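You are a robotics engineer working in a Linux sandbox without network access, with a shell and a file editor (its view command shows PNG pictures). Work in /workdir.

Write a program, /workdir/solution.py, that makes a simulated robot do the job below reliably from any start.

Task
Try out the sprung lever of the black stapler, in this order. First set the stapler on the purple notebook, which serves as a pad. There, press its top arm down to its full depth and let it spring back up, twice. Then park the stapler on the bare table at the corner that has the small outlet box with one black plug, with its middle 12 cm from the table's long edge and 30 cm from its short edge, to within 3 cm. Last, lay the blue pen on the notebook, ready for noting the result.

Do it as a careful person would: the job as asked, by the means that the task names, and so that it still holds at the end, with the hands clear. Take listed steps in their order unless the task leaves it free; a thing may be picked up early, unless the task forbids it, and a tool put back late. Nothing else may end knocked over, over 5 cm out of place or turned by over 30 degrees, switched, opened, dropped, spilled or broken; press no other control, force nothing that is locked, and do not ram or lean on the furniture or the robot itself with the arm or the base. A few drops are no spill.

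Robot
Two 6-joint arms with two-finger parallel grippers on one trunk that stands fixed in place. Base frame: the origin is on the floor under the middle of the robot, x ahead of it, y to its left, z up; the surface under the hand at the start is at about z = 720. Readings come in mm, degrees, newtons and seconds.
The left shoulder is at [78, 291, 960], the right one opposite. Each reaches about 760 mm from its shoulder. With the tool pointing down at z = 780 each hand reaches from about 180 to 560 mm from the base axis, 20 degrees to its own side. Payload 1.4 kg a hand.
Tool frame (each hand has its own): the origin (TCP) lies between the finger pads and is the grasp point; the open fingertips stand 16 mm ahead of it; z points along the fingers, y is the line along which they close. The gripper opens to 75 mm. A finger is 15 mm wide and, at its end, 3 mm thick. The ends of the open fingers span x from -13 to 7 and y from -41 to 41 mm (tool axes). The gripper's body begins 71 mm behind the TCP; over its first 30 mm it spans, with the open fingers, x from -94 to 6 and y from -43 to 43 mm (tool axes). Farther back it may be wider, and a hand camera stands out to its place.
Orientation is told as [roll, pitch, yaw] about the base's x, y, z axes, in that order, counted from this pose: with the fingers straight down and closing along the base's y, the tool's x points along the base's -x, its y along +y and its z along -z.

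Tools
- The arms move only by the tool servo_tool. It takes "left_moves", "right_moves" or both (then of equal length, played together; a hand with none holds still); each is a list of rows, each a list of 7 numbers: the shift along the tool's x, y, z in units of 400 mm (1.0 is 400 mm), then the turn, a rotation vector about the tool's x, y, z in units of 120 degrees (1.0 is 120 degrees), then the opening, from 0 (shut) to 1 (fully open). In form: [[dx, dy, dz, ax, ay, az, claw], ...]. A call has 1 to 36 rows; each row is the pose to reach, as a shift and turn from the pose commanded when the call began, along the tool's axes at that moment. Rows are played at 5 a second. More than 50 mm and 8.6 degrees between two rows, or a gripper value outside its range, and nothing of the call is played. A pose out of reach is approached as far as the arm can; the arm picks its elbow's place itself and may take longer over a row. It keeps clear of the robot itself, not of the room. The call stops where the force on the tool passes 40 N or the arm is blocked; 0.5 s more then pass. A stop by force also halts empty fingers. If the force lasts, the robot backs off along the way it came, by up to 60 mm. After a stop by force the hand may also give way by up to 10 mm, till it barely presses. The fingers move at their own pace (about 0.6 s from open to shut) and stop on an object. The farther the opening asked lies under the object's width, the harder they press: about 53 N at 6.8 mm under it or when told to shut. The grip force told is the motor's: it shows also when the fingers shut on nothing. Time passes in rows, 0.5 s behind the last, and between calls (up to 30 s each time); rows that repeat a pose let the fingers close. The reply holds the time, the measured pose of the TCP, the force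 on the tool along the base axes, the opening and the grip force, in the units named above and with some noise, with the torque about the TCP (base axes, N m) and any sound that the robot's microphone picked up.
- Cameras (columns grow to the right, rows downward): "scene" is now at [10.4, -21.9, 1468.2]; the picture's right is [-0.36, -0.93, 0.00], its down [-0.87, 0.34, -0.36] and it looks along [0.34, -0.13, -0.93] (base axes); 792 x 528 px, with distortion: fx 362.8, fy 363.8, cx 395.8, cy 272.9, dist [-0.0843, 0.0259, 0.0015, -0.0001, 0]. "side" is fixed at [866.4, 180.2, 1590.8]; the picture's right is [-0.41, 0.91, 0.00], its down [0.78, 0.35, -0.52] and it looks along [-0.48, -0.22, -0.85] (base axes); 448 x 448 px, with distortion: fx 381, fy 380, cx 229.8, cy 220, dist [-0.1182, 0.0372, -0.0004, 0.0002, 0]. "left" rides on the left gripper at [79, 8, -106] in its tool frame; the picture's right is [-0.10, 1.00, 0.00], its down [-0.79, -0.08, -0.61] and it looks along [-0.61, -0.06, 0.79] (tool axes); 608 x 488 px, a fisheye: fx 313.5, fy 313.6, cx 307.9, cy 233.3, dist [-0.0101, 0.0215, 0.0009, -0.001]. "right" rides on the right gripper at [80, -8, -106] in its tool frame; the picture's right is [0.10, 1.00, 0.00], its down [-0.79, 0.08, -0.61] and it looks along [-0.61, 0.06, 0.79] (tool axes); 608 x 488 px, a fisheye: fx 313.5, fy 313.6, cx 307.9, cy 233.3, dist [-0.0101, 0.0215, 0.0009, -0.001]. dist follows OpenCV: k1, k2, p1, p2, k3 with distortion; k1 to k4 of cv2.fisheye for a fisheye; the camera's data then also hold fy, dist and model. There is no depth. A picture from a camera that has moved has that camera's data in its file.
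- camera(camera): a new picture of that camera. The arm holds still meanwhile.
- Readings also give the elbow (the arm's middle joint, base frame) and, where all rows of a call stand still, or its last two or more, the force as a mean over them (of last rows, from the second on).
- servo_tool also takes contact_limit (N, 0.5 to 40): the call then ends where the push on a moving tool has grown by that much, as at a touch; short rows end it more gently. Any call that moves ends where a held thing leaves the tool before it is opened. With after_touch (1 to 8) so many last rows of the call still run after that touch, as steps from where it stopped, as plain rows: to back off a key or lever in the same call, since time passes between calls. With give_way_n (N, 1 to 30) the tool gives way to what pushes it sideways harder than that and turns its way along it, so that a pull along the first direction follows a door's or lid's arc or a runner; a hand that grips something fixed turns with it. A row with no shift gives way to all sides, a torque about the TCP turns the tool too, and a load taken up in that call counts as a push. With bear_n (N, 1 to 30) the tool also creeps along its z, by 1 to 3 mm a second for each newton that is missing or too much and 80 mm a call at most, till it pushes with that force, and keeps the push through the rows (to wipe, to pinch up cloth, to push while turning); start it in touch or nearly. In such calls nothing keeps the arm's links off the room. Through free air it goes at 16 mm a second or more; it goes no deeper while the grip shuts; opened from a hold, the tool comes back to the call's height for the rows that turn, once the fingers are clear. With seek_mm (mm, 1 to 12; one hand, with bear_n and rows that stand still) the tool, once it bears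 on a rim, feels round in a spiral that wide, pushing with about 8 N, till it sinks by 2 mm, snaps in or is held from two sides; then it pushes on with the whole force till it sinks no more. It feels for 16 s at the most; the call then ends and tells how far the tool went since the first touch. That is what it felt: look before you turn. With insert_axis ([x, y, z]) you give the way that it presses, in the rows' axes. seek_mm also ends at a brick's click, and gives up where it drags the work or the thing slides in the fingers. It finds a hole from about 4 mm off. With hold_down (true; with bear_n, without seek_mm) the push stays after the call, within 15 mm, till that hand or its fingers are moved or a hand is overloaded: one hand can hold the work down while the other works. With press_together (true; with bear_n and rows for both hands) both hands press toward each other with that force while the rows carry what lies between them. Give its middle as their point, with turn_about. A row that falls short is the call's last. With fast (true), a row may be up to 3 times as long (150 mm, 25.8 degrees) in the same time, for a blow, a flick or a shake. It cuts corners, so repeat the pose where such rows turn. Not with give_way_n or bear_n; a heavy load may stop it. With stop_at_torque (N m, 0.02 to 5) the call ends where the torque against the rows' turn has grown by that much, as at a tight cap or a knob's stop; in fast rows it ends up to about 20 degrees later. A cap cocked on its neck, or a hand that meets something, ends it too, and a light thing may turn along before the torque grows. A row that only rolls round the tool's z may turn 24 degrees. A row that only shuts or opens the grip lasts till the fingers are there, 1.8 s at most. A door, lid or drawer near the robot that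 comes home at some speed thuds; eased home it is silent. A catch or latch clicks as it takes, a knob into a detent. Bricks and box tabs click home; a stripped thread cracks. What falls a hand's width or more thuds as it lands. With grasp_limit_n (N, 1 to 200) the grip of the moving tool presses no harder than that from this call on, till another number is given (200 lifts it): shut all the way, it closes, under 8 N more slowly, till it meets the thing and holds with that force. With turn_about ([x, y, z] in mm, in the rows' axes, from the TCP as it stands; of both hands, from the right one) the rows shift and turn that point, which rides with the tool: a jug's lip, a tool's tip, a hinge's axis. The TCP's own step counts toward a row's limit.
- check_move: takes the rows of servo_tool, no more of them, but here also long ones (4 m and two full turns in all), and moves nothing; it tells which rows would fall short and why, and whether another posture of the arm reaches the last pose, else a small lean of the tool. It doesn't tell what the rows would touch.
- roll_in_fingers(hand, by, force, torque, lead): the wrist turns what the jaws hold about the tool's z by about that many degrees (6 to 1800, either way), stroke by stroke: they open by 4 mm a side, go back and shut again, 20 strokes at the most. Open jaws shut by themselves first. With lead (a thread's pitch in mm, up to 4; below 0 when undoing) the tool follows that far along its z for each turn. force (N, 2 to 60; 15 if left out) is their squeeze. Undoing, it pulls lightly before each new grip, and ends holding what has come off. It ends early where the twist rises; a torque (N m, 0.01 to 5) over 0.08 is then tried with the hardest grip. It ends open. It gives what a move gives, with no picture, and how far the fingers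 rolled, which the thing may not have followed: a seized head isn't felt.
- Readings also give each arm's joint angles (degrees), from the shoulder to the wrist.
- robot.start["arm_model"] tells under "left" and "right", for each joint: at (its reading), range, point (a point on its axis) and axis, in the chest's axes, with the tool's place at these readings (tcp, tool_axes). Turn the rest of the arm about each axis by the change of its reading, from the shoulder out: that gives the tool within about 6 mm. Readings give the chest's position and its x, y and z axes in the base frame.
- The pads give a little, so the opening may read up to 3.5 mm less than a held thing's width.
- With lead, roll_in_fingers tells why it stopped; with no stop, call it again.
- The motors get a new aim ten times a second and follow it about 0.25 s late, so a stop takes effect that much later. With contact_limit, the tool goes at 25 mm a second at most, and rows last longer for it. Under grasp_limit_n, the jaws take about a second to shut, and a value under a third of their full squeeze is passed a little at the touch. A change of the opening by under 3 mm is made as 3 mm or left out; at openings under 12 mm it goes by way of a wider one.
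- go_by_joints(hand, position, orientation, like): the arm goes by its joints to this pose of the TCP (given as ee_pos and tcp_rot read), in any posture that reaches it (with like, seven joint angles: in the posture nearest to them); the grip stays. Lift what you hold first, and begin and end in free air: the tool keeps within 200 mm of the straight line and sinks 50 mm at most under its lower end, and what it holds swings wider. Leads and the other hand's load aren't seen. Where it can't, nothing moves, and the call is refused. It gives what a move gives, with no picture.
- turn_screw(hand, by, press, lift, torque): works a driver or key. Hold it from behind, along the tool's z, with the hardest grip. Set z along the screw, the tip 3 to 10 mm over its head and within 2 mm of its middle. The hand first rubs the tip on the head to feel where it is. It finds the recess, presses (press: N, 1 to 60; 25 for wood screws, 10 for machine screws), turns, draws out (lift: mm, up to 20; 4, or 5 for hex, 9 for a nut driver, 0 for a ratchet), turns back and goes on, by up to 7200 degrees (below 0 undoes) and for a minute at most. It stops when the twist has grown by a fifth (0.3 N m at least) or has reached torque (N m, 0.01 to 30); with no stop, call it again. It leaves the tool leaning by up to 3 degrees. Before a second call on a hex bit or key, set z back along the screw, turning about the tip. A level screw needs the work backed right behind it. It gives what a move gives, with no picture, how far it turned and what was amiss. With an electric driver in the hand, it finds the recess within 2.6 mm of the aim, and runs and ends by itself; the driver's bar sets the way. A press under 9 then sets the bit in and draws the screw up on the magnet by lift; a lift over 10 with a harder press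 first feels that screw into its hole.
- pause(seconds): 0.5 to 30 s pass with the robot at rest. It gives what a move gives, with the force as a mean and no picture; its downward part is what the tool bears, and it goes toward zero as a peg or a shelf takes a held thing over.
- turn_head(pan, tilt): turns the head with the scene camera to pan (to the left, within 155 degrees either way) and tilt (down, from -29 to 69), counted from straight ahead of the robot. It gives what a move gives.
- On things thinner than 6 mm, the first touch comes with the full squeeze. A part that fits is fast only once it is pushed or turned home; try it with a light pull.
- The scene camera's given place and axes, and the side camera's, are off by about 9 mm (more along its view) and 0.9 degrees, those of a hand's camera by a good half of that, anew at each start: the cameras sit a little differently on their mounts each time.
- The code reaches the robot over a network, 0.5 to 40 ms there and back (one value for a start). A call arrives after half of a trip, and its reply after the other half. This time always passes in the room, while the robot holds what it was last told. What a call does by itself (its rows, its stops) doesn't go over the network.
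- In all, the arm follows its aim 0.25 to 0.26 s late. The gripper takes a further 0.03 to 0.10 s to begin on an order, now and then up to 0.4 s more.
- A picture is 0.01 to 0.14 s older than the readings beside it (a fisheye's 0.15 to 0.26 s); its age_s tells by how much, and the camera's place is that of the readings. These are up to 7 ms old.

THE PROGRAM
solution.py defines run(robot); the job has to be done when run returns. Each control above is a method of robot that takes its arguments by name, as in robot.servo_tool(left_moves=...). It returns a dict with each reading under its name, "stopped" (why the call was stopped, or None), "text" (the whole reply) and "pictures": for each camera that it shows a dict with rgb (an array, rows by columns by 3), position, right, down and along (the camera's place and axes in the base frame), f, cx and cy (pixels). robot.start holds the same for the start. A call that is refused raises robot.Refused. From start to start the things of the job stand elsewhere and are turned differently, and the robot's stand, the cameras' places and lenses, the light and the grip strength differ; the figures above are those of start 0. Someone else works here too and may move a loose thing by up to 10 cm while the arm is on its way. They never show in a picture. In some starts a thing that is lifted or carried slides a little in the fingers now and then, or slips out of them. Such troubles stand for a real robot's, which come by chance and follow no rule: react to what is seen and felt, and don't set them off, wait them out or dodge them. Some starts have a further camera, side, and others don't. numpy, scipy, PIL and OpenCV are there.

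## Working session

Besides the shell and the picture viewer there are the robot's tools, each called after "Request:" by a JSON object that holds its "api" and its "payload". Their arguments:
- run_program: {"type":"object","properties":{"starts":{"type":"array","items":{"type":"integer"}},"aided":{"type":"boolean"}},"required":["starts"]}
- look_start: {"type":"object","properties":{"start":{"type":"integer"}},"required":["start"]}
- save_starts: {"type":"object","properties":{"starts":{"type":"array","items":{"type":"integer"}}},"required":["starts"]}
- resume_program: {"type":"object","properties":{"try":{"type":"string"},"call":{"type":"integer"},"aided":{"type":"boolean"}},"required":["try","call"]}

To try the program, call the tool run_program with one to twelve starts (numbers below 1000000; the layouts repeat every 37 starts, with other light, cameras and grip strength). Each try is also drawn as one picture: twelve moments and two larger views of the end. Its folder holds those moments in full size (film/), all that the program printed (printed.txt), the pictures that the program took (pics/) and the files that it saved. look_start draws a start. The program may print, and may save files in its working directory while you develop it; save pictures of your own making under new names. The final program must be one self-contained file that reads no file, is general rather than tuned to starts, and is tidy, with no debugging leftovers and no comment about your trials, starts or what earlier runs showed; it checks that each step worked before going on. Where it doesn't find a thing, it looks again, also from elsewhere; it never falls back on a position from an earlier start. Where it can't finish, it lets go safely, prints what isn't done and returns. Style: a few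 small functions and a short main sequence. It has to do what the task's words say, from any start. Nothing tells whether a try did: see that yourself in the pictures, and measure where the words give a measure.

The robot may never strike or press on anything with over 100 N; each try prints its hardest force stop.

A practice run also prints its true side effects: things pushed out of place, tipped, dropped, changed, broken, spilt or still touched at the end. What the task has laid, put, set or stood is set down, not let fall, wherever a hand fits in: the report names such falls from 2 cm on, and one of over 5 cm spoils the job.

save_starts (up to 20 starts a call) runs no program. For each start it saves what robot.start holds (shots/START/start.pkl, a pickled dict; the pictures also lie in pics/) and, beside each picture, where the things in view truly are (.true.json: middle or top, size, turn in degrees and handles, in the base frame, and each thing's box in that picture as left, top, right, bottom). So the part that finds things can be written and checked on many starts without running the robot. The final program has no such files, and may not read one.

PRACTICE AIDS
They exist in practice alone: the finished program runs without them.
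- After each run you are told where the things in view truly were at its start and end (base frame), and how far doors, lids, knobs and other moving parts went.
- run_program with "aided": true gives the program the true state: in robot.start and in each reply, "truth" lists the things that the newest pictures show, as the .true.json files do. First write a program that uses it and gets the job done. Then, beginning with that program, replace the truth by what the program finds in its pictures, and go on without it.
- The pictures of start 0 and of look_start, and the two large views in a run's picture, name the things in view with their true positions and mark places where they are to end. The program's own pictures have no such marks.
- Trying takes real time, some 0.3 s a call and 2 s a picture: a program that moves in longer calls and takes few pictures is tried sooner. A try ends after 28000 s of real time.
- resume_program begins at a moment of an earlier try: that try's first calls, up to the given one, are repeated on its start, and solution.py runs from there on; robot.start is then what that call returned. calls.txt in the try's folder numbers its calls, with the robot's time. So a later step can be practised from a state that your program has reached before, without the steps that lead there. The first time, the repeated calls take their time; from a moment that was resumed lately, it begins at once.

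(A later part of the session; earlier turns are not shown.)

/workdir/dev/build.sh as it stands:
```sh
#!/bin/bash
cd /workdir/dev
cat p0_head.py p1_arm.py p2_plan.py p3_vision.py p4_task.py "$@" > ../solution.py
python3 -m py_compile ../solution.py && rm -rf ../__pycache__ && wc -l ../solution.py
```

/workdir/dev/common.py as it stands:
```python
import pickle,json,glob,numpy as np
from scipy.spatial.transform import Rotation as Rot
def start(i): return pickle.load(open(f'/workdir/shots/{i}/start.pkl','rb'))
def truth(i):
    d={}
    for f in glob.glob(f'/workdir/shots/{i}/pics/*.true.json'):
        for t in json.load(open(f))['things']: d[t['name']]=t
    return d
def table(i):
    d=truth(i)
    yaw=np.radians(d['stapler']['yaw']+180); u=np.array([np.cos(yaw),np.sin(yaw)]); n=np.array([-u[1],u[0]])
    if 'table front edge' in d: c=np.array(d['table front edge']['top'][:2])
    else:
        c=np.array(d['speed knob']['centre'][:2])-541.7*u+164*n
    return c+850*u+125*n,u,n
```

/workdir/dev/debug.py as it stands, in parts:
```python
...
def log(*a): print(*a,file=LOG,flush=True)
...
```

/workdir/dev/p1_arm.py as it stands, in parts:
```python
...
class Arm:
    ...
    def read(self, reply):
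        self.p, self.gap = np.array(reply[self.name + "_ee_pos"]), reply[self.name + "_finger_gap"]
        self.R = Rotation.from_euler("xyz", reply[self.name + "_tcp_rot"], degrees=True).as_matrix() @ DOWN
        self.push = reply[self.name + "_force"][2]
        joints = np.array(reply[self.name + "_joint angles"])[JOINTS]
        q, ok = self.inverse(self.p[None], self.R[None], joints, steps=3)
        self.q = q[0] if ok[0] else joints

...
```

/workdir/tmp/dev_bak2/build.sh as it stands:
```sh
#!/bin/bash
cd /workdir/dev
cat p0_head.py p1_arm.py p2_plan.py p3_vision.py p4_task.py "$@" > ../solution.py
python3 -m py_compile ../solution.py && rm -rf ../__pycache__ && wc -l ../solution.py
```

View /workdir/runs/031_start159/pics/207_left.png

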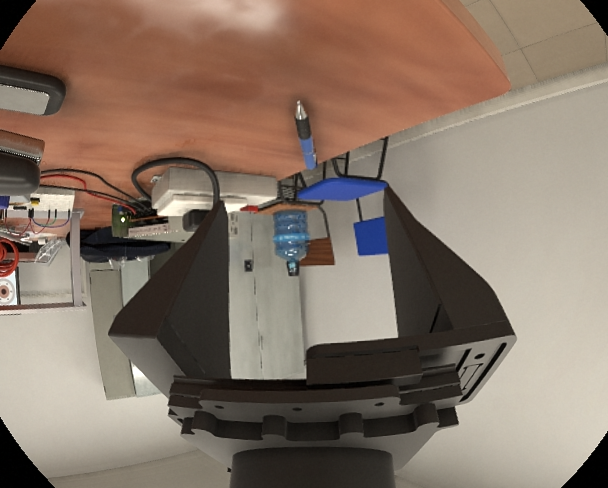

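```bash
cd /workdir/dev; ./build.sh; awk 'length>120' ../solution.py | wc -l; grep -nE "open\(|pickle|truth|log\(" ../solution.py; python3 -m pyflakes ../solution.py 2>&1 | head; cp ../solution.py ../tmp/final_candidate_1.py; cat goal.py
```

```text
1137 ../solution.py
0
517:    tint, light = np.log(rgb[..., ::2] / rgb[..., 1:2]), rgb.max(-1)
python3.13: No module named pyflakes
"""goal.py START X Y ... : parking error of the true end position, along the table's axes"""
import sys,numpy as np
from common import table
a=[int(v) for v in sys.argv[1:]]
for s,x,y in zip(a[::3],a[1::3],a[2::3]):
    C,u,n=table(s%37); d=C-[x,y]; print(s,'from short/long edge',int(round(d@u)),int(round(d@n)),'err',int(round(np.hypot(d@u-300,d@n-120))))
```

Request:
{"api": "run_program", "payload": {"starts": [28,29,30,31,32,33,34,35,36,138]}}

```text
start 28: the program ran to its end; ended at 361 s after 268 calls; force stops 0; side effects: none; picture: runs/032_start28/film.png
truly, at the start (base frame, mm): stapler middle [568.0, 21.0, 736.0], turned -135.0 degrees; notebook middle [281.0, -212.0, 726.0], turned 13.0 degrees; stapler arm middle [567.0, 20.0, 761.0], turned to -0.0 degrees (shut 0.0, open 9.0); table front edge top [131.0, -357.0, 720.0], turned -135.0 degrees; pen middle [666.0, 240.0, 725.0], turned -16.0 degrees; test probe middle [456.0, -257.0, 726.0], turned -135.0 degrees; printed wheel middle [545.0, -194.0, 760.0], turned to 0.0 degrees (shut 0.0, open 360.0); motor test rig middle [595.0, -143.0, 751.0], turned -135.0 degrees; speed knob middle [630.0, -90.0, 752.0], turned to 0.0 degrees (shut 0.0, open 270.0); USB cable middle [554.0, -312.0, 735.0]; USB plug middle [637.0, -209.0, 752.0], turned -141.0 degrees; long link middle [337.0, -436.0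, 728.0], turned -127.0 degrees; black meter lead middle [657.0, -176.0, 732.0]; red meter lead middle [406.0, -428.0, 726.0]; meter dial middle [597.0, -379.0, 755.0], turned to 0.0 degrees (shut 0.0, open 270.0); test button middle [712.0, -149.0, 735.0], slid to -0.0 (shut 0.0, open 2.0)
truly, at the end (base frame, mm): stapler middle [516.0, 33.0, 736.0], turned -81.0 degrees; notebook middle [282.0, -212.0, 726.0], turned 13.0 degrees; stapler arm middle [516.0, 31.0, 761.0], turned to -0.0 degrees (shut 0.0, open 9.0); table front edge top [131.0, -357.0, 720.0], turned -135.0 degrees; pen middle [281.0, -225.0, 739.0], turned -58.0 degrees; short link middle [210.0, -551.0, 728.0], turned -155.0 degrees; insulated screwdriver middle [185.0, -514.0, 726.0], turned 135.0 degrees; long link middle [337.0, -436.0, 728.0], turned -127.0 degrees; red meter lead middle [406.0, -428.0, 726.0]; enter key middle [373.0, -678.0, 739.0], slid to -0.0 (shut 0.0, open 2.0); space bar middle [464.0, -562.0, 739.0], slid to -0.0 (shut 0.0, open 2.0); laptop middle [458.0, -601.0, 729.0], turned -142.0 degrees; laptop lid middle [550.0, -721.0, 847.0], turned to 112.1 degrees (shut 0.0, open 130.0); circuit board middle [92.0, -643.0, 726.0], turned -130.0 degrees; cross screwdriver middle [141.0, -750.0, 735.0], turned -131.0 degrees; solder dispenser middle [219.0, -806.0, 729.0], turned 145.0 degrees
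truly, parts that move: stapler arm turns from 0 (shut) to 9 (open) degrees: -0 at the start, -0 to 9 on the way, -0 at the end; printed wheel turns from 0 (shut) to 360 (open) degrees: 0 at the start, 0 to 0 on the way, 0 at the end; speed knob turns from 0 (shut) to 270 (open) degrees: 0 at the start, 0 to 0 on the way, 0 at the end; meter dial turns from 0 (shut) to 270 (open) degrees: 0 at the start, 0 to 0 on the way, 0 at the end; test button slides from 0 (shut) to 2 (open) mm: -0 at the start, -0 to -0 on the way, -0 at the end; enter key slides from 0 (shut) to 2 (open) mm: -0 at the start, -0 to -0 on the way, -0 at the end; space bar slides from 0 (shut) to 2 (open) mm: -0 at the start, -0 to -0 on the way, -0 at the end; laptop lid turns from 0 (shut) to 130 (open) degrees: 112.1 at the start, 112.1 to 112.1 on the way, 112.1 at the end
Done.

start 29: the program ran to its end; ended at 348 s after 260 calls; force stops 0; side effects: none; picture: runs/032_start29/film.png
truly, at the start (base frame, mm): stapler middle [670.0, 22.0, 736.0], turned -135.0 degrees; notebook middle [409.0, -170.0, 726.0], turned -52.0 degrees; stapler arm middle [669.0, 21.0, 761.0], turned to -0.0 degrees (shut 0.0, open 9.0); table front edge top [202.0, -357.0, 720.0], turned -135.0 degrees; pen middle [722.0, 155.0, 725.0], turned -48.0 degrees; test probe middle [526.0, -257.0, 726.0], turned -135.0 degrees; printed wheel middle [615.0, -194.0, 760.0], turned to 0.0 degrees (shut 0.0, open 360.0); long link middle [408.0, -436.0, 728.0], turned -127.0 degrees; red meter lead middle [477.0, -428.0, 726.0]; speed knob middle [701.0, -90.0, 752.0], turned to 0.0 degrees (shut 0.0, open 270.0)
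truly, at the end (base frame, mm): stapler middle [585.0, 32.0, 736.0], turned -148.0 degrees; notebook middle [409.0, -170.0, 726.0], turned -52.0 degrees; stapler arm middle [584.0, 31.0, 761.0], turned to -0.0 degrees (shut 0.0, open 9.0); table front edge top [202.0, -357.0, 720.0], turned -135.0 degrees; pen middle [421.0, -142.0, 739.0], turned -83.0 degrees; short link middle [281.0, -551.0, 728.0], turned -155.0 degrees; insulated screwdriver middle [256.0, -513.0, 726.0], turned 135.0 degrees; long link middle [408.0, -436.0, 728.0], turned -127.0 degrees; circuit board middle [163.0, -643.0, 726.0], turned -130.0 degrees; enter key middle [444.0, -678.0, 739.0], slid to -0.0 (shut 0.0, open 2.0); red meter lead middle [477.0, -428.0, 726.0]; cross screwdriver middle [212.0, -749.0, 735.0], turned -131.0 degrees; space bar middle [535.0, -562.0, 739.0], slid to -0.0 (shut 0.0, open 2.0); laptop middle [529.0, -601.0, 729.0], turned -142.0 degrees; solder dispenser middle [290.0, -806.0, 729.0], turned 145.0 degrees; laptop lid middle [621.0, -720.0, 847.0], turned to 112.1 degrees (shut 0.0, open 130.0)
truly, parts that move: stapler arm turns from 0 (shut) to 9 (open) degrees: -0 at the start, -0 to 9 on the way, -0 at the end; printed wheel turns from 0 (shut) to 360 (open) degrees: 0 at the start, 0 to 0 on the way, 0 at the end; speed knob turns from 0 (shut) to 270 (open) degrees: 0 at the start, 0 to 0 on the way, 0 at the end; enter key slides from 0 (shut) to 2 (open) mm: -0 at the start, -0 to -0 on the way, -0 at the end; space bar slides from 0 (shut) to 2 (open) mm: -0 at the start, -0 to -0 on the way, -0 at the end; laptop lid turns from 0 (shut) to 130 (open) degrees: 112.1 at the start, 112.1 to 112.1 on the way, 112.1 at the end; test button slides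 from 0 (shut) to 2 (open) mm: -0 at the start, -0 to -0 on the way, -0 at the end; direction switch turns from -25 (shut) to 25 (open) degrees: -0 at the start, -0 to -0 on the way, -0 at the end
Trouble with the step 'lay pen on notebook': the left hand did not get where it was sent
Done.

start 30: the program ran to its end; ended at 329 s after 239 calls; force stops 0; side effects: none; picture: runs/032_start30/film.png
truly, at the start (base frame, mm): stapler middle [412.0, 121.0, 736.0], turned -135.0 degrees; notebook middle [260.0, -130.0, 726.0], turned -155.0 degrees; stapler arm middle [411.0, 120.0, 761.0], turned to -0.0 degrees (shut 0.0, open 9.0); pen middle [643.0, 198.0, 725.0], turned 6.0 degrees; printed wheel middle [509.0, -158.0, 760.0], turned to 0.0 degrees (shut 0.0, open 360.0); test probe middle [420.0, -222.0, 726.0], turned -135.0 degrees; motor test rig middle [560.0, -107.0, 751.0], turned -135.0 degrees; speed knob middle [595.0, -54.0, 752.0], turned to 0.0 degrees (shut 0.0, open 270.0); USB cable middle [519.0, -277.0, 735.0]; USB plug middle [601.0, -173.0, 752.0], turned -141.0 degrees; black meter lead middle [622.0, -141.0, 732.0]; long link middle [302.0, -401.0, 728.0], turned -127.0 degrees; red meter lead middle [371.0, -392.0, 726.0]; meter dial middle [562.0, -344.0, 755.0], turned to 0.0 degrees (shut 0.0, open 270.0); wire connector middle [672.0, -290.0, 881.0], turned -147.0 degrees; breadboard middle [672.0, -156.0, 730.0], turned -141.0 degrees
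truly, at the end (base frame, mm): stapler middle [472.0, 60.0, 736.0], turned 47.0 degrees; notebook middle [260.0, -130.0, 726.0], turned -155.0 degrees; stapler arm middle [473.0, 61.0, 761.0], turned to -0.0 degrees (shut 0.0, open 9.0); table front edge top [95.0, -322.0, 720.0], turned -135.0 degrees; pen middle [252.0, -135.0, 738.0], turned -83.0 degrees; short link middle [175.0, -516.0, 728.0], turned -155.0 degrees; enter key middle [338.0, -642.0, 739.0], slid to -0.0 (shut 0.0, open 2.0); space bar middle [429.0, -527.0, 739.0], slid to -0.0 (shut 0.0, open 2.0); long link middle [302.0, -401.0, 728.0], turned -127.0 degrees; insulated screwdriver middle [149.0, -478.0, 726.0], turned 135.0 degrees; laptop middle [423.0, -565.0, 729.0], turned -142.0 degrees; red meter lead middle [371.0, -392.0, 726.0]; laptop lid middle [514.0, -685.0, 847.0], turned to 112.1 degrees (shut 0.0, open 130.0); circuit board middle [57.0, -608.0, 726.0], turned -130.0 degrees; cross screwdriver middle [106.0, -714.0, 735.0], turned -131.0 degrees; solder dispenser middle [184.0, -770.0, 729.0], turned 145.0 degrees
truly, parts that move: stapler arm turns from 0 (shut) to 9 (open) degrees: -0 at the start, -0 to 9 on the way, -0 at the end; printed wheel turns from 0 (shut) to 360 (open) degrees: 0 at the start, 0 to 0 on the way, 0 at the end; speed knob turns from 0 (shut) to 270 (open) degrees: 0 at the start, 0 to 0 on the way, 0 at the end; meter dial turns from 0 (shut) to 270 (open) degrees: 0 at the start, 0 to 0 on the way, 0 at the end; enter key slides from 0 (shut) to 2 (open) mm: -0 at the start, -0 to -0 on the way, -0 at the end; space bar slides from 0 (shut) to 2 (open) mm: -0 at the start, -0 to -0 on the way, -0 at the end; laptop lid turns from 0 (shut) to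 130 (open) degrees: 112.1 at the start, 112.1 to 112.1 on the way, 112.1 at the end; laptop power key slides from 0 (shut) to 2 (open) mm: -0 at the start, -0 to -0 on the way, -0 at the end
Done.

start 31: the program ran to its end; ended at 370 s after 270 calls; force stops 0; side effects: none; picture: runs/032_start31/film.png
truly, at the start (base frame, mm): stapler middle [408.0, 22.0, 736.0], turned -135.0 degrees; notebook middle [338.0, -171.0, 726.0], turned -139.0 degrees; stapler arm middle [407.0, 21.0, 761.0], turned to -0.0 degrees (shut 0.0, open 9.0); table front edge top [131.0, -357.0, 720.0], turned -135.0 degrees; pen middle [687.0, 216.0, 725.0], turned -101.0 degrees; test probe middle [456.0, -257.0, 726.0], turned -135.0 degrees; printed wheel middle [545.0, -194.0, 760.0], turned to 0.0 degrees (shut 0.0, open 360.0); motor test rig middle [595.0, -143.0, 751.0], turned -135.0 degrees; speed knob middle [630.0, -90.0, 752.0], turned to 0.0 degrees (shut 0.0, open 270.0); USB cable middle [554.0, -312.0, 735.0]; long link middle [337.0, -436.0, 728.0], turned -127.0 degrees; USB plug middle [637.0, -209.0, 752.0], turned -141.0 degrees; red meter lead middle [406.0, -428.0, 726.0]; black meter lead middle [657.0, -176.0, 732.0]; meter dial middle [597.0, -379.0, 755.0], turned to 0.0 degrees (shut 0.0, open 270.0); test button middle [712.0, -149.0, 735.0], slid to -0.0 (shut 0.0, open 2.0)
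truly, at the end (base frame, mm): stapler middle [505.0, 37.0, 736.0], turned 142.0 degrees; notebook middle [338.0, -171.0, 726.0], turned -139.0 degrees; stapler arm middle [504.0, 38.0, 761.0], turned to -0.0 degrees (shut 0.0, open 9.0); table front edge top [131.0, -357.0, 720.0], turned -135.0 degrees; pen middle [338.0, -163.0, 739.0], turned 131.0 degrees; short link middle [210.0, -551.0, 728.0], turned -155.0 degrees; insulated screwdriver middle [185.0, -514.0, 726.0], turned 135.0 degrees; long link middle [337.0, -436.0, 728.0], turned -127.0 degrees; enter key middle [373.0, -678.0, 739.0], slid to -0.0 (shut 0.0, open 2.0); red meter lead middle [406.0, -428.0, 726.0]; space bar middle [464.0, -562.0, 739.0], slid to -0.0 (shut 0.0, open 2.0); laptop middle [458.0, -601.0, 729.0], turned -142.0 degrees; circuit board middle [92.0, -643.0, 726.0], turned -130.0 degrees; laptop lid middle [550.0, -721.0, 847.0], turned to 112.1 degrees (shut 0.0, open 130.0); cross screwdriver middle [141.0, -750.0, 735.0], turned -131.0 degrees; solder dispenser middle [219.0, -806.0, 729.0], turned 145.0 degrees
truly, parts that move: stapler arm turns from 0 (shut) to 9 (open) degrees: -0 at the start, -0 to 9 on the way, -0 at the end; printed wheel turns from 0 (shut) to 360 (open) degrees: 0 at the start, 0 to 0 on the way, 0 at the end; speed knob turns from 0 (shut) to 270 (open) degrees: 0 at the start, 0 to 0 on the way, 0 at the end; meter dial turns from 0 (shut) to 270 (open) degrees: 0 at the start, 0 to 0 on the way, 0 at the end; test button slides from 0 (shut) to 2 (open) mm: -0 at the start, -0 to -0 on the way, -0 at the end; enter key slides from 0 (shut) to 2 (open) mm: -0 at the start, -0 to -0 on the way, -0 at the end; space bar slides from 0 (shut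) to 2 (open) mm: -0 at the start, -0 to -0 on the way, -0 at the end; laptop lid turns from 0 (shut) to 130 (open) degrees: 112.1 at the start, 112.1 to 112.1 on the way, 112.1 at the end
Trouble with the step 'set stapler on notebook': the stapler has moved
Done.

start 32: the program ran to its end; ended at 330 s after 244 calls; force stops 0; side effects: none; picture: runs/032_start32/film.png
truly, at the start (base frame, mm): stapler middle [437.0, 75.0, 736.0], turned -135.0 degrees; notebook middle [323.0, -143.0, 726.0], turned 45.0 degrees; stapler arm middle [436.0, 74.0, 761.0], turned to -0.0 degrees (shut 0.0, open 9.0); table front edge top [131.0, -357.0, 720.0], turned -135.0 degrees; pen middle [604.0, 178.0, 725.0], turned 85.0 degrees; test probe middle [456.0, -257.0, 726.0], turned -135.0 degrees; printed wheel middle [545.0, -194.0, 760.0], turned to 0.0 degrees (shut 0.0, open 360.0); motor test rig middle [595.0, -143.0, 751.0], turned -135.0 degrees; speed knob middle [630.0, -90.0, 752.0], turned to 0.0 degrees (shut 0.0, open 270.0); USB cable middle [554.0, -312.0, 735.0]; long link middle [337.0, -436.0, 728.0], turned -127.0 degrees; USB plug middle [637.0, -209.0, 752.0], turned -141.0 degrees; red meter lead middle [406.0, -428.0, 726.0]; black meter lead middle [658.0, -176.0, 732.0]
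truly, at the end (base frame, mm): stapler middle [506.0, 37.0, 736.0], turned 154.0 degrees; notebook middle [323.0, -143.0, 726.0], turned 45.0 degrees; stapler arm middle [505.0, 38.0, 761.0], turned to -0.0 degrees (shut 0.0, open 9.0); table front edge top [131.0, -357.0, 720.0], turned -135.0 degrees; pen middle [326.0, -136.0, 739.0], turned 90.0 degrees; short link middle [211.0, -551.0, 728.0], turned -155.0 degrees; insulated screwdriver middle [185.0, -514.0, 726.0], turned 135.0 degrees; long link middle [337.0, -436.0, 728.0], turned -127.0 degrees; enter key middle [373.0, -678.0, 739.0], slid to -0.0 (shut 0.0, open 2.0); red meter lead middle [406.0, -428.0, 726.0]; space bar middle [465.0, -562.0, 739.0], slid to -0.0 (shut 0.0, open 2.0); laptop middle [458.0, -601.0, 729.0], turned -142.0 degrees; circuit board middle [92.0, -643.0, 726.0], turned -130.0 degrees; laptop lid middle [550.0, -720.0, 847.0], turned to 112.1 degrees (shut 0.0, open 130.0); cross screwdriver middle [142.0, -750.0, 735.0], turned -131.0 degrees; solder dispenser middle [219.0, -806.0, 729.0], turned 145.0 degrees
truly, parts that move: stapler arm turns from 0 (shut) to 9 (open) degrees: -0 at the start, -0 to 9 on the way, -0 at the end; printed wheel turns from 0 (shut) to 360 (open) degrees: 0 at the start, 0 to 0 on the way, 0 at the end; speed knob turns from 0 (shut) to 270 (open) degrees: 0 at the start, 0 to 0 on the way, 0 at the end; enter key slides from 0 (shut) to 2 (open) mm: -0 at the start, -0 to -0 on the way, -0 at the end; space bar slides from 0 (shut) to 2 (open) mm: -0 at the start, -0 to -0 on the way, -0 at the end; laptop lid turns from 0 (shut) to 130 (open) degrees: 112.1 at the start, 112.1 to 112.1 on the way, 112.1 at the end; direction switch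 turns from -25 (shut) to 25 (open) degrees: -0 at the start, -0 to -0 on the way, -0 at the end; meter dial turns from 0 (shut) to 270 (open) degrees: 0 at the start, 0 to 0 on the way, 0 at the end
Done.

start 33: the program ran to its end; ended at 352 s after 256 calls; force stops 0; side effects: none; picture: runs/032_start33/film.png
truly, at the start (base frame, mm): stapler middle [516.0, 8.0, 736.0], turned -135.0 degrees; notebook middle [339.0, -158.0, 726.0], turned 33.0 degrees; stapler arm middle [515.0, 7.0, 761.0], turned to -0.0 degrees (shut 0.0, open 9.0); table front edge top [131.0, -357.0, 720.0], turned -135.0 degrees; pen middle [641.0, 219.0, 725.0], turned -43.0 degrees; test probe middle [456.0, -257.0, 726.0], turned -135.0 degrees; printed wheel middle [545.0, -194.0, 760.0], turned to 0.0 degrees (shut 0.0, open 360.0); motor test rig middle [595.0, -143.0, 751.0], turned -135.0 degrees; USB cable middle [554.0, -312.0, 735.0]; speed knob middle [630.0, -90.0, 752.0], turned to 0.0 degrees (shut 0.0, open 270.0); USB plug middle [637.0, -209.0, 752.0], turned -141.0 degrees; long link middle [337.0, -436.0, 728.0], turned -127.0 degrees; red meter lead middle [406.0, -428.0, 726.0]; black meter lead middle [657.0, -176.0, 732.0]; meter dial middle [597.0, -379.0, 755.0], turned to 0.0 degrees (shut 0.0, open 270.0); wire connector middle [707.0, -325.0, 881.0], turned -147.0 degrees
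truly, at the end (base frame, mm): stapler middle [515.0, 36.0, 736.0], turned -73.0 degrees; notebook middle [340.0, -159.0, 726.0], turned 33.0 degrees; stapler arm middle [515.0, 35.0, 761.0], turned to -0.0 degrees (shut 0.0, open 9.0); table front edge top [131.0, -357.0, 720.0], turned -135.0 degrees; pen middle [348.0, -158.0, 739.0], turned -50.0 degrees; short link middle [210.0, -551.0, 728.0], turned -155.0 degrees; insulated screwdriver middle [185.0, -514.0, 726.0], turned 135.0 degrees; long link middle [337.0, -436.0, 728.0], turned -127.0 degrees; enter key middle [373.0, -678.0, 739.0], slid to -0.0 (shut 0.0, open 2.0); red meter lead middle [406.0, -428.0, 726.0]; space bar middle [464.0, -562.0, 739.0], slid to -0.0 (shut 0.0, open 2.0); laptop middle [458.0, -601.0, 729.0], turned -142.0 degrees; circuit board middle [92.0, -643.0, 726.0], turned -130.0 degrees; laptop lid middle [550.0, -721.0, 847.0], turned to 112.1 degrees (shut 0.0, open 130.0); cross screwdriver middle [141.0, -750.0, 735.0], turned -131.0 degrees; solder dispenser middle [219.0, -806.0, 729.0], turned 145.0 degrees
truly, parts that move: stapler arm turns from 0 (shut) to 9 (open) degrees: -0 at the start, -0 to 9 on the way, -0 at the end; printed wheel turns from 0 (shut) to 360 (open) degrees: 0 at the start, 0 to 0 on the way, 0 at the end; speed knob turns from 0 (shut) to 270 (open) degrees: 0 at the start, 0 to 0 on the way, 0 at the end; meter dial turns from 0 (shut) to 270 (open) degrees: 0 at the start, 0 to 0 on the way, 0 at the end; enter key slides from 0 (shut) to 2 (open) mm: -0 at the start, -0 to -0 on the way, -0 at the end; space bar slides from 0 (shut) to 2 (open) mm: -0 at the start, -0 to -0 on the way, -0 at the end; laptop lid turns from 0 (shut) to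 130 (open) degrees: 112.1 at the start, 112.1 to 112.1 on the way, 112.1 at the end; laptop power key slides from 0 (shut) to 2 (open) mm: -0 at the start, -0 to -0 on the way, -0 at the end
Trouble with the step 'set stapler on notebook': the stapler has moved
Done.

start 34: the program ran to its end; ended at 330 s after 247 calls; force stops 0; side effects: none; picture: runs/032_start34/film.png
truly, at the start (base frame, mm): stapler middle [524.0, 11.0, 736.0], turned -135.0 degrees; notebook middle [279.0, -152.0, 726.0], turned 120.0 degrees; stapler arm middle [523.0, 10.0, 761.0], turned to -0.0 degrees (shut 0.0, open 9.0); pen middle [546.0, 207.0, 725.0], turned -153.0 degrees; printed wheel middle [474.0, -194.0, 760.0], turned to 0.0 degrees (shut 0.0, open 360.0); test probe middle [385.0, -257.0, 726.0], turned -135.0 degrees; motor test rig middle [525.0, -143.0, 751.0], turned -135.0 degrees; speed knob middle [559.0, -90.0, 752.0], turned to 0.0 degrees (shut 0.0, open 270.0); USB plug middle [566.0, -209.0, 752.0], turned -141.0 degrees; USB cable middle [484.0, -312.0, 735.0]; black meter lead middle [587.0, -176.0, 732.0]; long link middle [267.0, -436.0, 728.0], turned -127.0 degrees
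truly, at the end (base frame, mm): stapler middle [444.0, 38.0, 736.0], turned -105.0 degrees; notebook middle [280.0, -152.0, 726.0], turned 120.0 degrees; stapler arm middle [444.0, 37.0, 761.0], turned to -0.0 degrees (shut 0.0, open 9.0); table front edge top [60.0, -357.0, 720.0], turned -135.0 degrees; pen middle [280.0, -130.0, 737.0], turned 73.0 degrees; space bar middle [394.0, -562.0, 739.0], slid to -0.0 (shut 0.0, open 2.0); laptop middle [387.0, -601.0, 729.0], turned -142.0 degrees; long link middle [267.0, -436.0, 728.0], turned -127.0 degrees; red meter lead middle [336.0, -428.0, 726.0]; enter key middle [303.0, -678.0, 739.0], slid to -0.0 (shut 0.0, open 2.0); laptop lid middle [479.0, -720.0, 847.0], turned to 112.1 degrees (shut 0.0, open 130.0); short link middle [140.0, -551.0, 728.0], turned -155.0 degrees; insulated screwdriver middle [114.0, -514.0, 726.0], turned 135.0 degrees; vial cap middle [565.0, -477.0, 757.0], turned -135.0 degrees; meter dial middle [527.0, -379.0, 755.0], turned to 0.0 degrees (shut 0.0, open 270.0); flux vial middle [565.0, -477.0, 739.0], turned -135.0 degrees
truly, parts that move: stapler arm turns from 0 (shut) to 9 (open) degrees: -0 at the start, -0 to 9 on the way, -0 at the end; printed wheel turns from 0 (shut) to 360 (open) degrees: 0 at the start, 0 to 0 on the way, 0 at the end; speed knob turns from 0 (shut) to 270 (open) degrees: 0 at the start, 0 to 0 on the way, 0 at the end; space bar slides from 0 (shut) to 2 (open) mm: -0 at the start, -0 to -0 on the way, -0 at the end; enter key slides from 0 (shut) to 2 (open) mm: -0 at the start, -0 to -0 on the way, -0 at the end; laptop lid turns from 0 (shut) to 130 (open) degrees: 112.1 at the start, 112.1 to 112.1 on the way, 112.1 at the end; meter dial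 turns from 0 (shut) to 270 (open) degrees: 0 at the start, 0 to 0 on the way, 0 at the end; laptop power key slides from 0 (shut) to 2 (open) mm: -0 at the start, -0 to -0 on the way, -0 at the end
Done.

start 35: the program ran to its end; ended at 374 s after 274 calls; force stops 0; side effects: none; picture: runs/032_start35/film.png
truly, at the start (base frame, mm): stapler middle [486.0, 98.0, 736.0], turned -135.0 degrees; notebook middle [317.0, -144.0, 726.0], turned -49.0 degrees; stapler arm middle [485.0, 97.0, 761.0], turned to -0.0 degrees (shut 0.0, open 9.0); table front edge top [131.0, -286.0, 720.0], turned -135.0 degrees; pen middle [630.0, 299.0, 725.0], turned 41.0 degrees; test probe middle [456.0, -186.0, 726.0], turned -135.0 degrees; printed wheel middle [545.0, -123.0, 760.0], turned to 0.0 degrees (shut 0.0, open 360.0); long link middle [337.0, -366.0, 728.0], turned -127.0 degrees; red meter lead middle [406.0, -357.0, 726.0]; USB cable middle [554.0, -241.0, 735.0]; motor test rig middle [595.0, -72.0, 751.0], turned -135.0 degrees; insulated screwdriver middle [185.0, -443.0, 726.0], turned 135.0 degrees
truly, at the end (base frame, mm): stapler middle [514.0, 106.0, 736.0], turned 91.0 degrees; notebook middle [317.0, -144.0, 726.0], turned -49.0 degrees; stapler arm middle [514.0, 107.0, 761.0], turned to -0.0 degrees (shut 0.0, open 9.0); table front edge top [131.0, -286.0, 720.0], turned -135.0 degrees; pen middle [335.0, -142.0, 739.0], turned -100.0 degrees; enter key middle [373.0, -607.0, 739.0], slid to -0.0 (shut 0.0, open 2.0); short link middle [211.0, -481.0, 728.0], turned -155.0 degrees; insulated screwdriver middle [185.0, -443.0, 726.0], turned 135.0 degrees; space bar middle [465.0, -492.0, 739.0], slid to -0.0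 (shut 0.0, open 2.0); laptop middle [458.0, -530.0, 729.0], turned -142.0 degrees; cross screwdriver middle [142.0, -679.0, 735.0], turned -131.0 degrees; laptop lid middle [550.0, -650.0, 847.0], turned to 112.1 degrees (shut 0.0, open 130.0); circuit board middle [92.0, -573.0, 726.0], turned -130.0 degrees; long link middle [337.0, -366.0, 728.0], turned -127.0 degrees; solder dispenser middle [219.0, -735.0, 729.0], turned 145.0 degrees; red meter lead middle [406.0, -357.0, 726.0]
truly, parts that move: stapler arm turns from 0 (shut) to 9 (open) degrees: -0 at the start, -0 to 9 on the way, -0 at the end; printed wheel turns from 0 (shut) to 360 (open) degrees: 0 at the start, 0 to 0 on the way, 0 at the end; enter key slides from 0 (shut) to 2 (open) mm: -0 at the start, -0 to -0 on the way, -0 at the end; space bar slides from 0 (shut) to 2 (open) mm: -0 at the start, -0 to -0 on the way, -0 at the end; laptop lid turns from 0 (shut) to 130 (open) degrees: 112.1 at the start, 112.1 to 112.1 on the way, 112.1 at the end; speed knob turns from 0 (shut) to 270 (open) degrees: 0 at the start, 0 to 0 on the way, 0 at the end; direction switch turns from -25 (shut) to 25 (open) degrees: -0 at the start, -0 to -0 on the way, -0 at the end; test button slides from 0 (shut) to 2 (open) mm: -0 at the start, -0 to -0 on the way, -0 at the end
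Trouble with the step 'set stapler on notebook': it slipped out of the fingers
Done.

start 36: the program ran to its end; ended at 326 s after 246 calls; force stops 0; side effects: none; picture: runs/032_start36/film.png
truly, at the start (base frame, mm): stapler middle [396.0, 84.0, 736.0], turned -135.0 degrees; notebook middle [281.0, -127.0, 726.0], turned -55.0 degrees; stapler arm middle [395.0, 83.0, 761.0], turned to -0.0 degrees (shut 0.0, open 9.0); table front edge top [131.0, -286.0, 720.0], turned -135.0 degrees; pen middle [585.0, 206.0, 725.0], turned 126.0 degrees; test probe middle [456.0, -186.0, 726.0], turned -135.0 degrees; printed wheel middle [545.0, -123.0, 760.0], turned to 0.0 degrees (shut 0.0, open 360.0); long link middle [337.0, -366.0, 728.0], turned -127.0 degrees; motor test rig middle [595.0, -72.0, 751.0], turned -135.0 degrees; red meter lead middle [406.0, -357.0, 726.0]; USB cable middle [554.0, -241.0, 735.0]; speed knob middle [630.0, -19.0, 752.0], turned to 0.0 degrees (shut 0.0, open 270.0); USB plug middle [637.0, -138.0, 752.0], turned -141.0 degrees; insulated screwdriver middle [185.0, -443.0, 726.0], turned 135.0 degrees
truly, at the end (base frame, mm): stapler middle [519.0, 103.0, 736.0], turned -59.0 degrees; notebook middle [282.0, -127.0, 726.0], turned -55.0 degrees; stapler arm middle [520.0, 102.0, 761.0], turned to -0.0 degrees (shut 0.0, open 9.0); table front edge top [131.0, -286.0, 720.0], turned -135.0 degrees; pen middle [283.0, -125.0, 737.0], turned 71.0 degrees; enter key middle [373.0, -607.0, 739.0], slid to -0.0 (shut 0.0, open 2.0); short link middle [211.0, -481.0, 728.0], turned -155.0 degrees; insulated screwdriver middle [185.0, -443.0, 726.0], turned 135.0 degrees; space bar middle [465.0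, -492.0, 739.0], slid to -0.0 (shut 0.0, open 2.0); laptop middle [458.0, -530.0, 729.0], turned -142.0 degrees; laptop lid middle [550.0, -650.0, 847.0], turned to 112.1 degrees (shut 0.0, open 130.0); long link middle [337.0, -366.0, 728.0], turned -127.0 degrees; cross screwdriver middle [142.0, -679.0, 735.0], turned -131.0 degrees; circuit board middle [92.0, -573.0, 726.0], turned -130.0 degrees; red meter lead middle [406.0, -357.0, 726.0]; solder dispenser middle [219.0, -735.0, 729.0], turned 145.0 degrees
truly, parts that move: stapler arm turns from 0 (shut) to 9 (open) degrees: -0 at the start, -0 to 9 on the way, -0 at the end; printed wheel turns from 0 (shut) to 360 (open) degrees: 0 at the start, 0 to 0 on the way, 0 at the end; speed knob turns from 0 (shut) to 270 (open) degrees: 0 at the start, 0 to 0 on the way, 0 at the end; enter key slides from 0 (shut) to 2 (open) mm: -0 at the start, -0 to -0 on the way, -0 at the end; space bar slides from 0 (shut) to 2 (open) mm: -0 at the start, -0 to -0 on the way, -0 at the end; laptop lid turns from 0 (shut) to 130 (open) degrees: 112.1 at the start, 112.1 to 112.1 on the way, 112.1 at the end; test button slides from 0 (shut) to 2 (open) mm: -0 at the start, -0 to -0 on the way, -0 at the end; direction switch turns from -25 (shut) to 25 (open) degrees: -0 at the start, -0 to -0 on the way, -0 at the end
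Done.

start 138: the program ran to its end; ended at 323 s after 244 calls; force stops 0; side effects: none; picture: runs/032_start138/film.png
truly, at the start (base frame, mm): stapler middle [489.0, 78.0, 736.0], turned -135.0 degrees; notebook middle [329.0, -142.0, 726.0], turned 120.0 degrees; stapler arm middle [488.0, 77.0, 761.0], turned to -0.0 degrees (shut 0.0, open 9.0); table front edge top [131.0, -357.0, 720.0], turned -135.0 degrees; pen middle [624.0, 235.0, 725.0], turned 176.0 degrees; printed wheel middle [545.0, -194.0, 760.0], turned to 0.0 degrees (shut 0.0, open 360.0); test probe middle [456.0, -257.0, 726.0], turned -135.0 degrees; motor test rig middle [595.0, -143.0, 751.0], turned -135.0 degrees; speed knob middle [630.0, -90.0, 752.0], turned to 0.0 degrees (shut 0.0, open 270.0); USB cable middle [554.0, -312.0, 735.0]; USB plug middle [637.0, -209.0, 752.0], turned -141.0 degrees; black meter lead middle [657.0, -176.0, 732.0]; long link middle [337.0, -436.0, 728.0], turned -127.0 degrees; red meter lead middle [406.0, -428.0, 726.0]; link wire middle [692.0, -182.0, 731.0], turned -141.0 degrees; link wire middle [692.0, -189.0, 731.0], turned -141.0 degrees
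truly, at the end (base frame, mm): stapler middle [510.0, 37.0, 736.0], turned -131.0 degrees; notebook middle [329.0, -142.0, 726.0], turned 120.0 degrees; stapler arm middle [509.0, 36.0, 761.0], turned to -0.0 degrees (shut 0.0, open 9.0); table front edge top [131.0, -357.0, 720.0], turned -135.0 degrees; pen middle [325.0, -132.0, 738.0], turned 170.0 degrees; short link middle [210.0, -551.0, 728.0], turned -155.0 degrees; insulated screwdriver middle [185.0, -514.0, 726.0], turned 135.0 degrees; long link middle [337.0, -436.0, 728.0], turned -127.0 degrees; enter key middle [373.0, -678.0, 739.0], slid to -0.0 (shut 0.0, open 2.0); red meter lead middle [406.0, -428.0, 726.0]; space bar middle [464.0, -562.0, 739.0], slid to -0.0 (shut 0.0, open 2.0); laptop middle [458.0, -601.0, 729.0], turned -142.0 degrees; circuit board middle [92.0, -643.0, 726.0], turned -130.0 degrees; laptop lid middle [550.0, -721.0, 847.0], turned to 112.1 degrees (shut 0.0, open 130.0); cross screwdriver middle [141.0, -750.0, 735.0], turned -131.0 degrees; solder dispenser middle [219.0, -806.0, 729.0], turned 145.0 degrees
truly, parts that move: stapler arm turns from 0 (shut) to 9 (open) degrees: -0 at the start, -0 to 9 on the way, -0 at the end; printed wheel turns from 0 (shut) to 360 (open) degrees: 0 at the start, 0 to 0 on the way, 0 at the end; speed knob turns from 0 (shut) to 270 (open) degrees: 0 at the start, 0 to 0 on the way, 0 at the end; enter key slides from 0 (shut) to 2 (open) mm: -0 at the start, -0 to -0 on the way, -0 at the end; space bar slides from 0 (shut) to 2 (open) mm: -0 at the start, -0 to -0 on the way, -0 at the end; laptop lid turns from 0 (shut) to 130 (open) degrees: 112.1 at the start, 112.1 to 112.1 on the way, 112.1 at the end; laptop power key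 slides from 0 (shut) to 2 (open) mm: -0 at the start, -0 to -0 on the way, -0 at the end; meter dial turns from 0 (shut) to 270 (open) degrees: 0 at the start, 0 to 0 on the way, 0 at the end
Done.
```

```bash
cd /workdir/dev; cat common.py | sed -n 1,40p; cat > final_check.py <<'E'
import numpy as np
def h(a): a=np.radians(a); return np.array([np.cos(a),np.sin(a)])
R={28:((131,-357),(516,33),(282,-212,13),(281,-225,-58)),
29:((202,-357),(585,32),(409,-170,-52),(421,-142,-83)),
30:((95,-322),(472,60),(260,-130,-155),(252,-135,-83)),
31:((131,-357),(505,37),(338,-171,-139),(338,-163,131)),
32:((131,-357),(506,37),(323,-143,45),(326,-136,90)),
33:((131,-357),(515,36),(340,-159,33),(348,-158,-50)),
34:((60,-357),(444,38),(280,-152,120),(280,-130,73)),
35:((131,-286),(514,106),(317,-144,-49),(335,-142,-100)),
36:((131,-286),(519,103),(282,-127,-55),(283,-125,71)),
138:((131,-357),(510,37),(329,-142,120),(325,-132,170))}
for s,(c,st,nb,pen) in R.items():
    u,n=h(45),h(135); C=np.array(c)+850*u+125*n; d=C-st
    ends=[np.array(pen[:2])+k*71*h(pen[2])-nb[:2] for k in(-1,0,1)]
    m=[min(105-abs(e@h(nb[2])),77.5-abs(e@h(nb[2]+90))) for e in ends]
    print(s,'short/long %.0f %.0f err %.0f'%(d@u,d@n,np.hypot(d@u-300,d@n-120)),' pen margins (end,mid,end)',np.round(m))
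E
python3 final_check.py
```

```text
import pickle,json,glob,numpy as np
from scipy.spatial.transform import Rotation as Rot
def start(i): return pickle.load(open(f'/workdir/shots/{i}/start.pkl','rb'))
def truth(i):
    d={}
    for f in glob.glob(f'/workdir/shots/{i}/pics/*.true.json'):
        for t in json.load(open(f))['things']: d[t['name']]=t
    return d
def table(i):
    d=truth(i)
    yaw=np.radians(d['stapler']['yaw']+180); u=np.array([np.cos(yaw),np.sin(yaw)]); n=np.array([-u[1],u[0]])
    if 'table front edge' in d: c=np.array(d['table front edge']['top'][:2])
    else:
        c=np.array(d['speed knob']['centre'][:2])-541.7*u+164*n
    return c+850*u+125*n,u,n
28 short/long 302 121 err 2  pen margins (end,mid,end) [23. 65. -2.]
29 short/long 304 121 err 4  pen margins (end,mid,end) [14. 51. 59.]
30 short/long 313 121 err 13  pen margins (end,mid,end) [11. 76.  9.]
31 short/long 307 111 err 11  pen margins (end,mid,end) [13. 71.  0.]
32 short/long 306 112 err 10  pen margins (end,mid,end) [30. 75. 24.]
33 short/long 301 119 err 1  pen margins (end,mid,end) [11. 74.  4.]
34 short/long 299 117 err 3  pen margins (end,mid,end) [37. 66. 15.]
35 short/long 302 119 err 2  pen margins (end,mid,end) [ 7. 63. 37.]
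36 short/long 301 124 err 4  pen margins (end,mid,end) [22. 76. 18.]
138 short/long 303 114 err 7  pen margins (end,mid,end) [22. 76. 25.]
```

View /workdir/runs/032_start35/film.png

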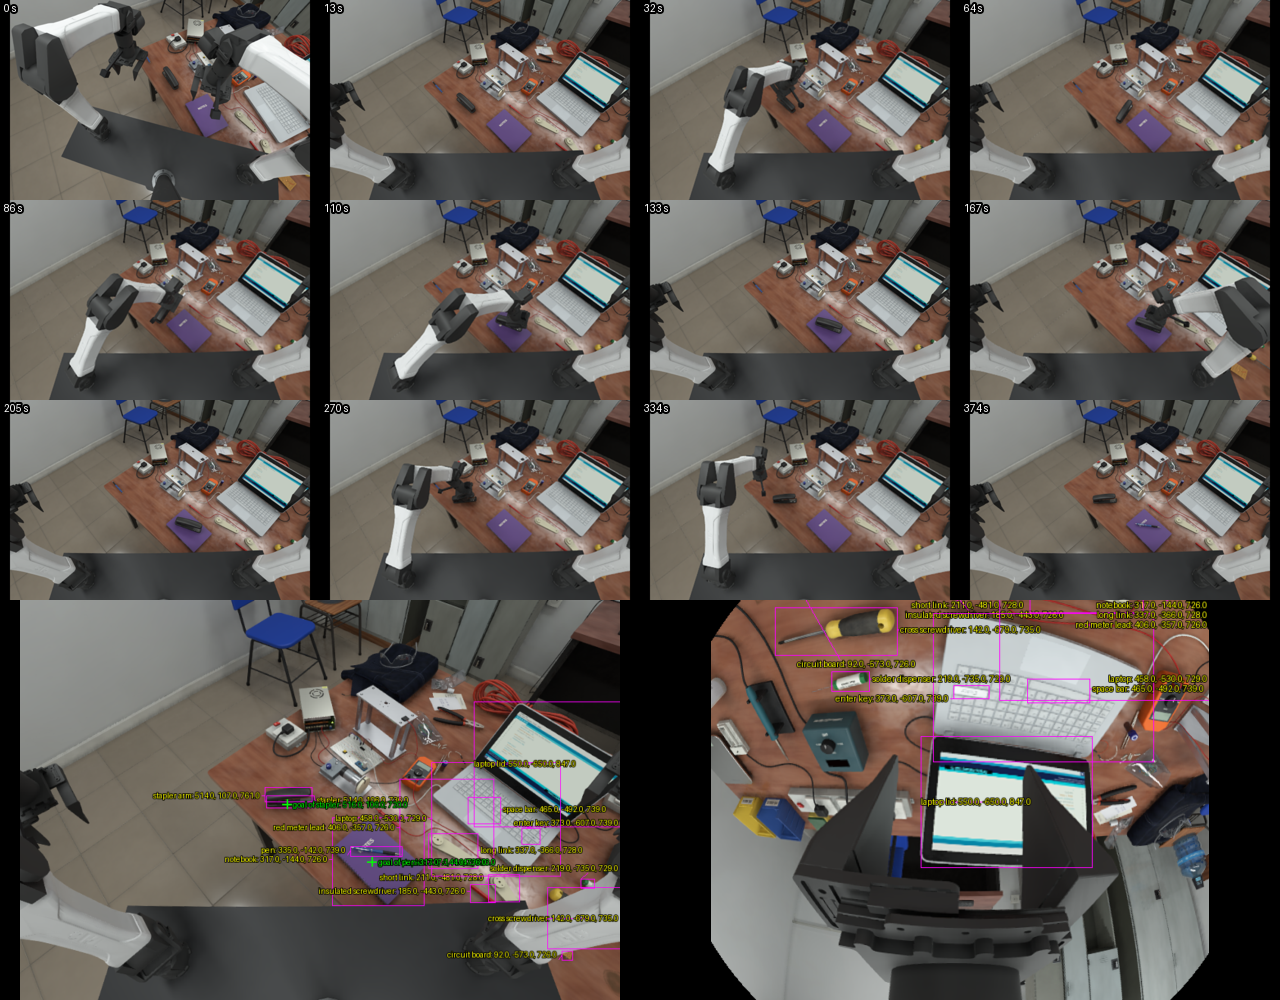

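View /workdir/runs/032_start29/film.png

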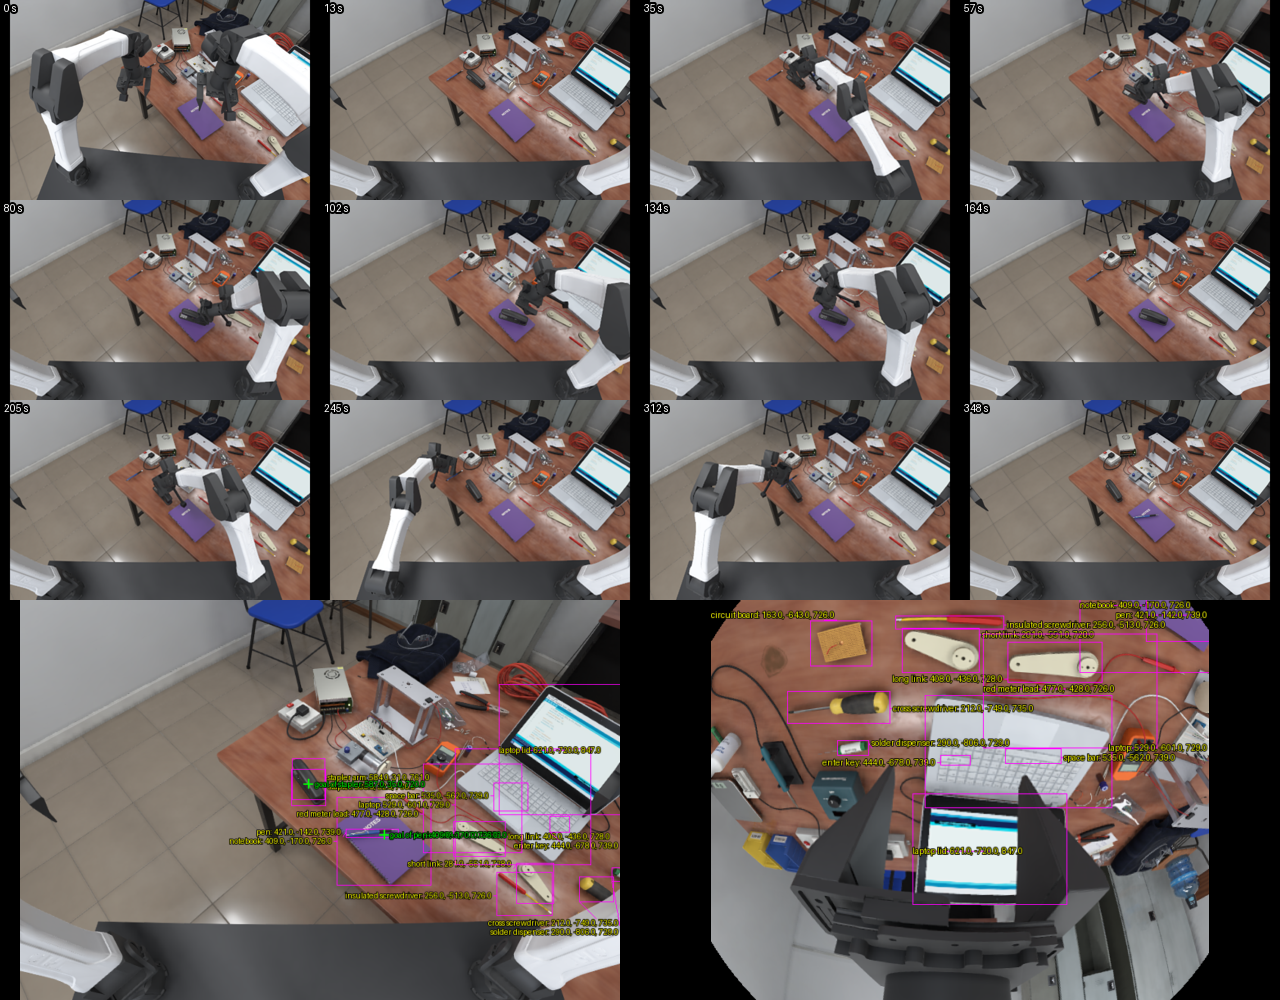

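```bash
cd /workdir/runs; for s in 29 31 33; do echo $s $(ls 032_start$s/pics | grep png | sed 's/.png//' | tr '\n' ' '); done
python3 - <<'E'
import glob,re
for f in sorted(glob.glob('/workdir/runs/03[01]_start*/log.txt')):
    L=open(f).read().split('\n'); ends=[]; 
    for a,b in zip(L,L[1:]):
        if 'sink/press_once' in a and 'sink/press_once' not in b:
            m=re.search(r'\[([^\]]*)\] Fz (\S+)',a); ends.append((float(m[1].split()[2]),float(m[2])))
    print(f.split('/')[3],ends)
E
```

```text
29 000_left 000_right 000_scene 000_side 005_scene 007_scene 009_scene 010_scene 011_scene 015_right 020_right 033_right 035_right 039_right 041_right 043_right 046_right 048_right 050_right 053_right 055_right 057_right 059_right 062_right 064_right 066_right 068_right 089_scene 093_right 095_right 120_right 146_right 150_scene 154_right 156_right 167_right 169_right 173_right 175_right 177_right 179_right 181_right 183_right 185_right 188_right 190_right 192_right 196_right 211_scene 214_left 219_scene 222_left 227_left 231_left 252_left 278_left 296_scene
31 000_left 000_right 000_scene 000_side 005_scene 007_scene 009_scene 010_scene 011_scene 015_right 019_right 033_right 037_scene 041_left 044_left 056_left 059_left 062_left 065_left 067_left 069_left 071_left 074_left 076_left 078_left 081_left 083_left 085_left 089_left 106_scene 110_right 113_right 137_right 163_right 166_scene 170_left 173_left 187_left 189_left 193_left 195_left 197_left 199_left 201_left 203_left 205_left 207_left 210_left 212_left 216_left 234_scene 237_left 239_left 245_left 262_left 290_left 305_scene
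33 000_left 000_right 000_scene 000_side 005_scene 007_scene 009_scene 010_scene 011_scene 015_right 017_right 021_scene 025_right 027_right 040_right 043_right 046_right 049_right 051_right 053_right 055_right 058_right 060_right 062_right 065_right 067_right 069_right 072_right 074_right 076_right 094_scene 098_right 101_right 126_right 152_right 155_scene 159_left 161_left 172_left 174_left 177_left 179_left 182_left 184_left 186_left 188_left 190_left 192_left 194_left 196_left 200_left 218_scene 221_left 223_left 245_left 271_left 289_scene
030_start119 [(791.2, 20.5), (791.3, 23.6)]
030_start120 [(796.3, 15.8), (796.1, 13.0)]
030_start121 [(790.8, 16.9), (791.1, 16.1)]
030_start122 [(790.6, 18.3), (790.4, 17.4)]
030_start124 [(793.1, 20.5), (793.4, 20.4)]
030_start125 [(791.8, 16.8), (792.2, 17.0)]
030_start126 [(792.0, 15.6), (792.1, 15.8)]
030_start127 [(791.9, 21.6), (792.3, 18.8)]
030_start128 [(790.3, 19.8), (791.0, 19.1)]
030_start129 [(797.3, 16.3), (797.5, 14.1)]
030_start130 [(793.0, 25.4), (792.6, 25.9)]
030_start131 [(791.6, 13.2), (792.0, 14.1)]
031_start113 [(791.3, 20.3), (791.9, 19.4)]
031_start122 [(790.4, 15.3), (790.5, 16.3)]
031_start134 [(793.4, 20.5), (793.1, 19.9)]
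031_start135 [(792.4, 17.3), (792.5, 16.7)]
031_start136 [(790.9, 13.9), (790.5, 14.6)]
031_start137 [(791.6, 18.4), (791.2, 17.3)]
031_start159 [(791.4, 14.4), (790.9, 13.9)]
031_start196 [(790.6, 13.9), (790.5, 14.8)]
```

```bash
cd /workdir/runs; python3 - <<'E'
from PIL import Image,ImageDraw
rows=[('29',['211_scene','214_left','219_scene']),('31',['011_scene','033_right','037_scene']),('33',['011_scene','017_right','021_scene'])]
W,H=528,400
im=Image.new('RGB',(3*W,3*H))
for r,(s,ns) in enumerate(rows):
    for c,n in enumerate(ns):
        p=Image.open(f'032_start{s}/pics/{n}.png').convert('RGB')
        if 'scene' in n: p=p.crop((220,100,616,400))
        p=p.resize((W,H)); ImageDraw.Draw(p).text((4,4),f'{s} {n}',fill='yellow'); im.paste(p,(c*W,r*H))
im.save('/workdir/tmp/troubles032.png')
E
sed -n 205,222p 032_start29/calls.txt
```

```text
205 276.7 s servo_tool
206 277.8 s servo_tool
207 278.9 s servo_tool
208 280.1 s servo_tool
209 281.2 s servo_tool
210 282.3 s servo_tool
211 283.4 s servo_tool
212 284.5 s servo_tool
213 285.6 s servo_tool
214 286.8 s servo_tool
215 287.9 s servo_tool
216 289.0 s servo_tool
217 290.1 s servo_tool
218 291.2 s servo_tool
219 292.3 s servo_tool
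220 292.3 s camera
221 294.6 s servo_tool
222 295.7 s servo_tool
```

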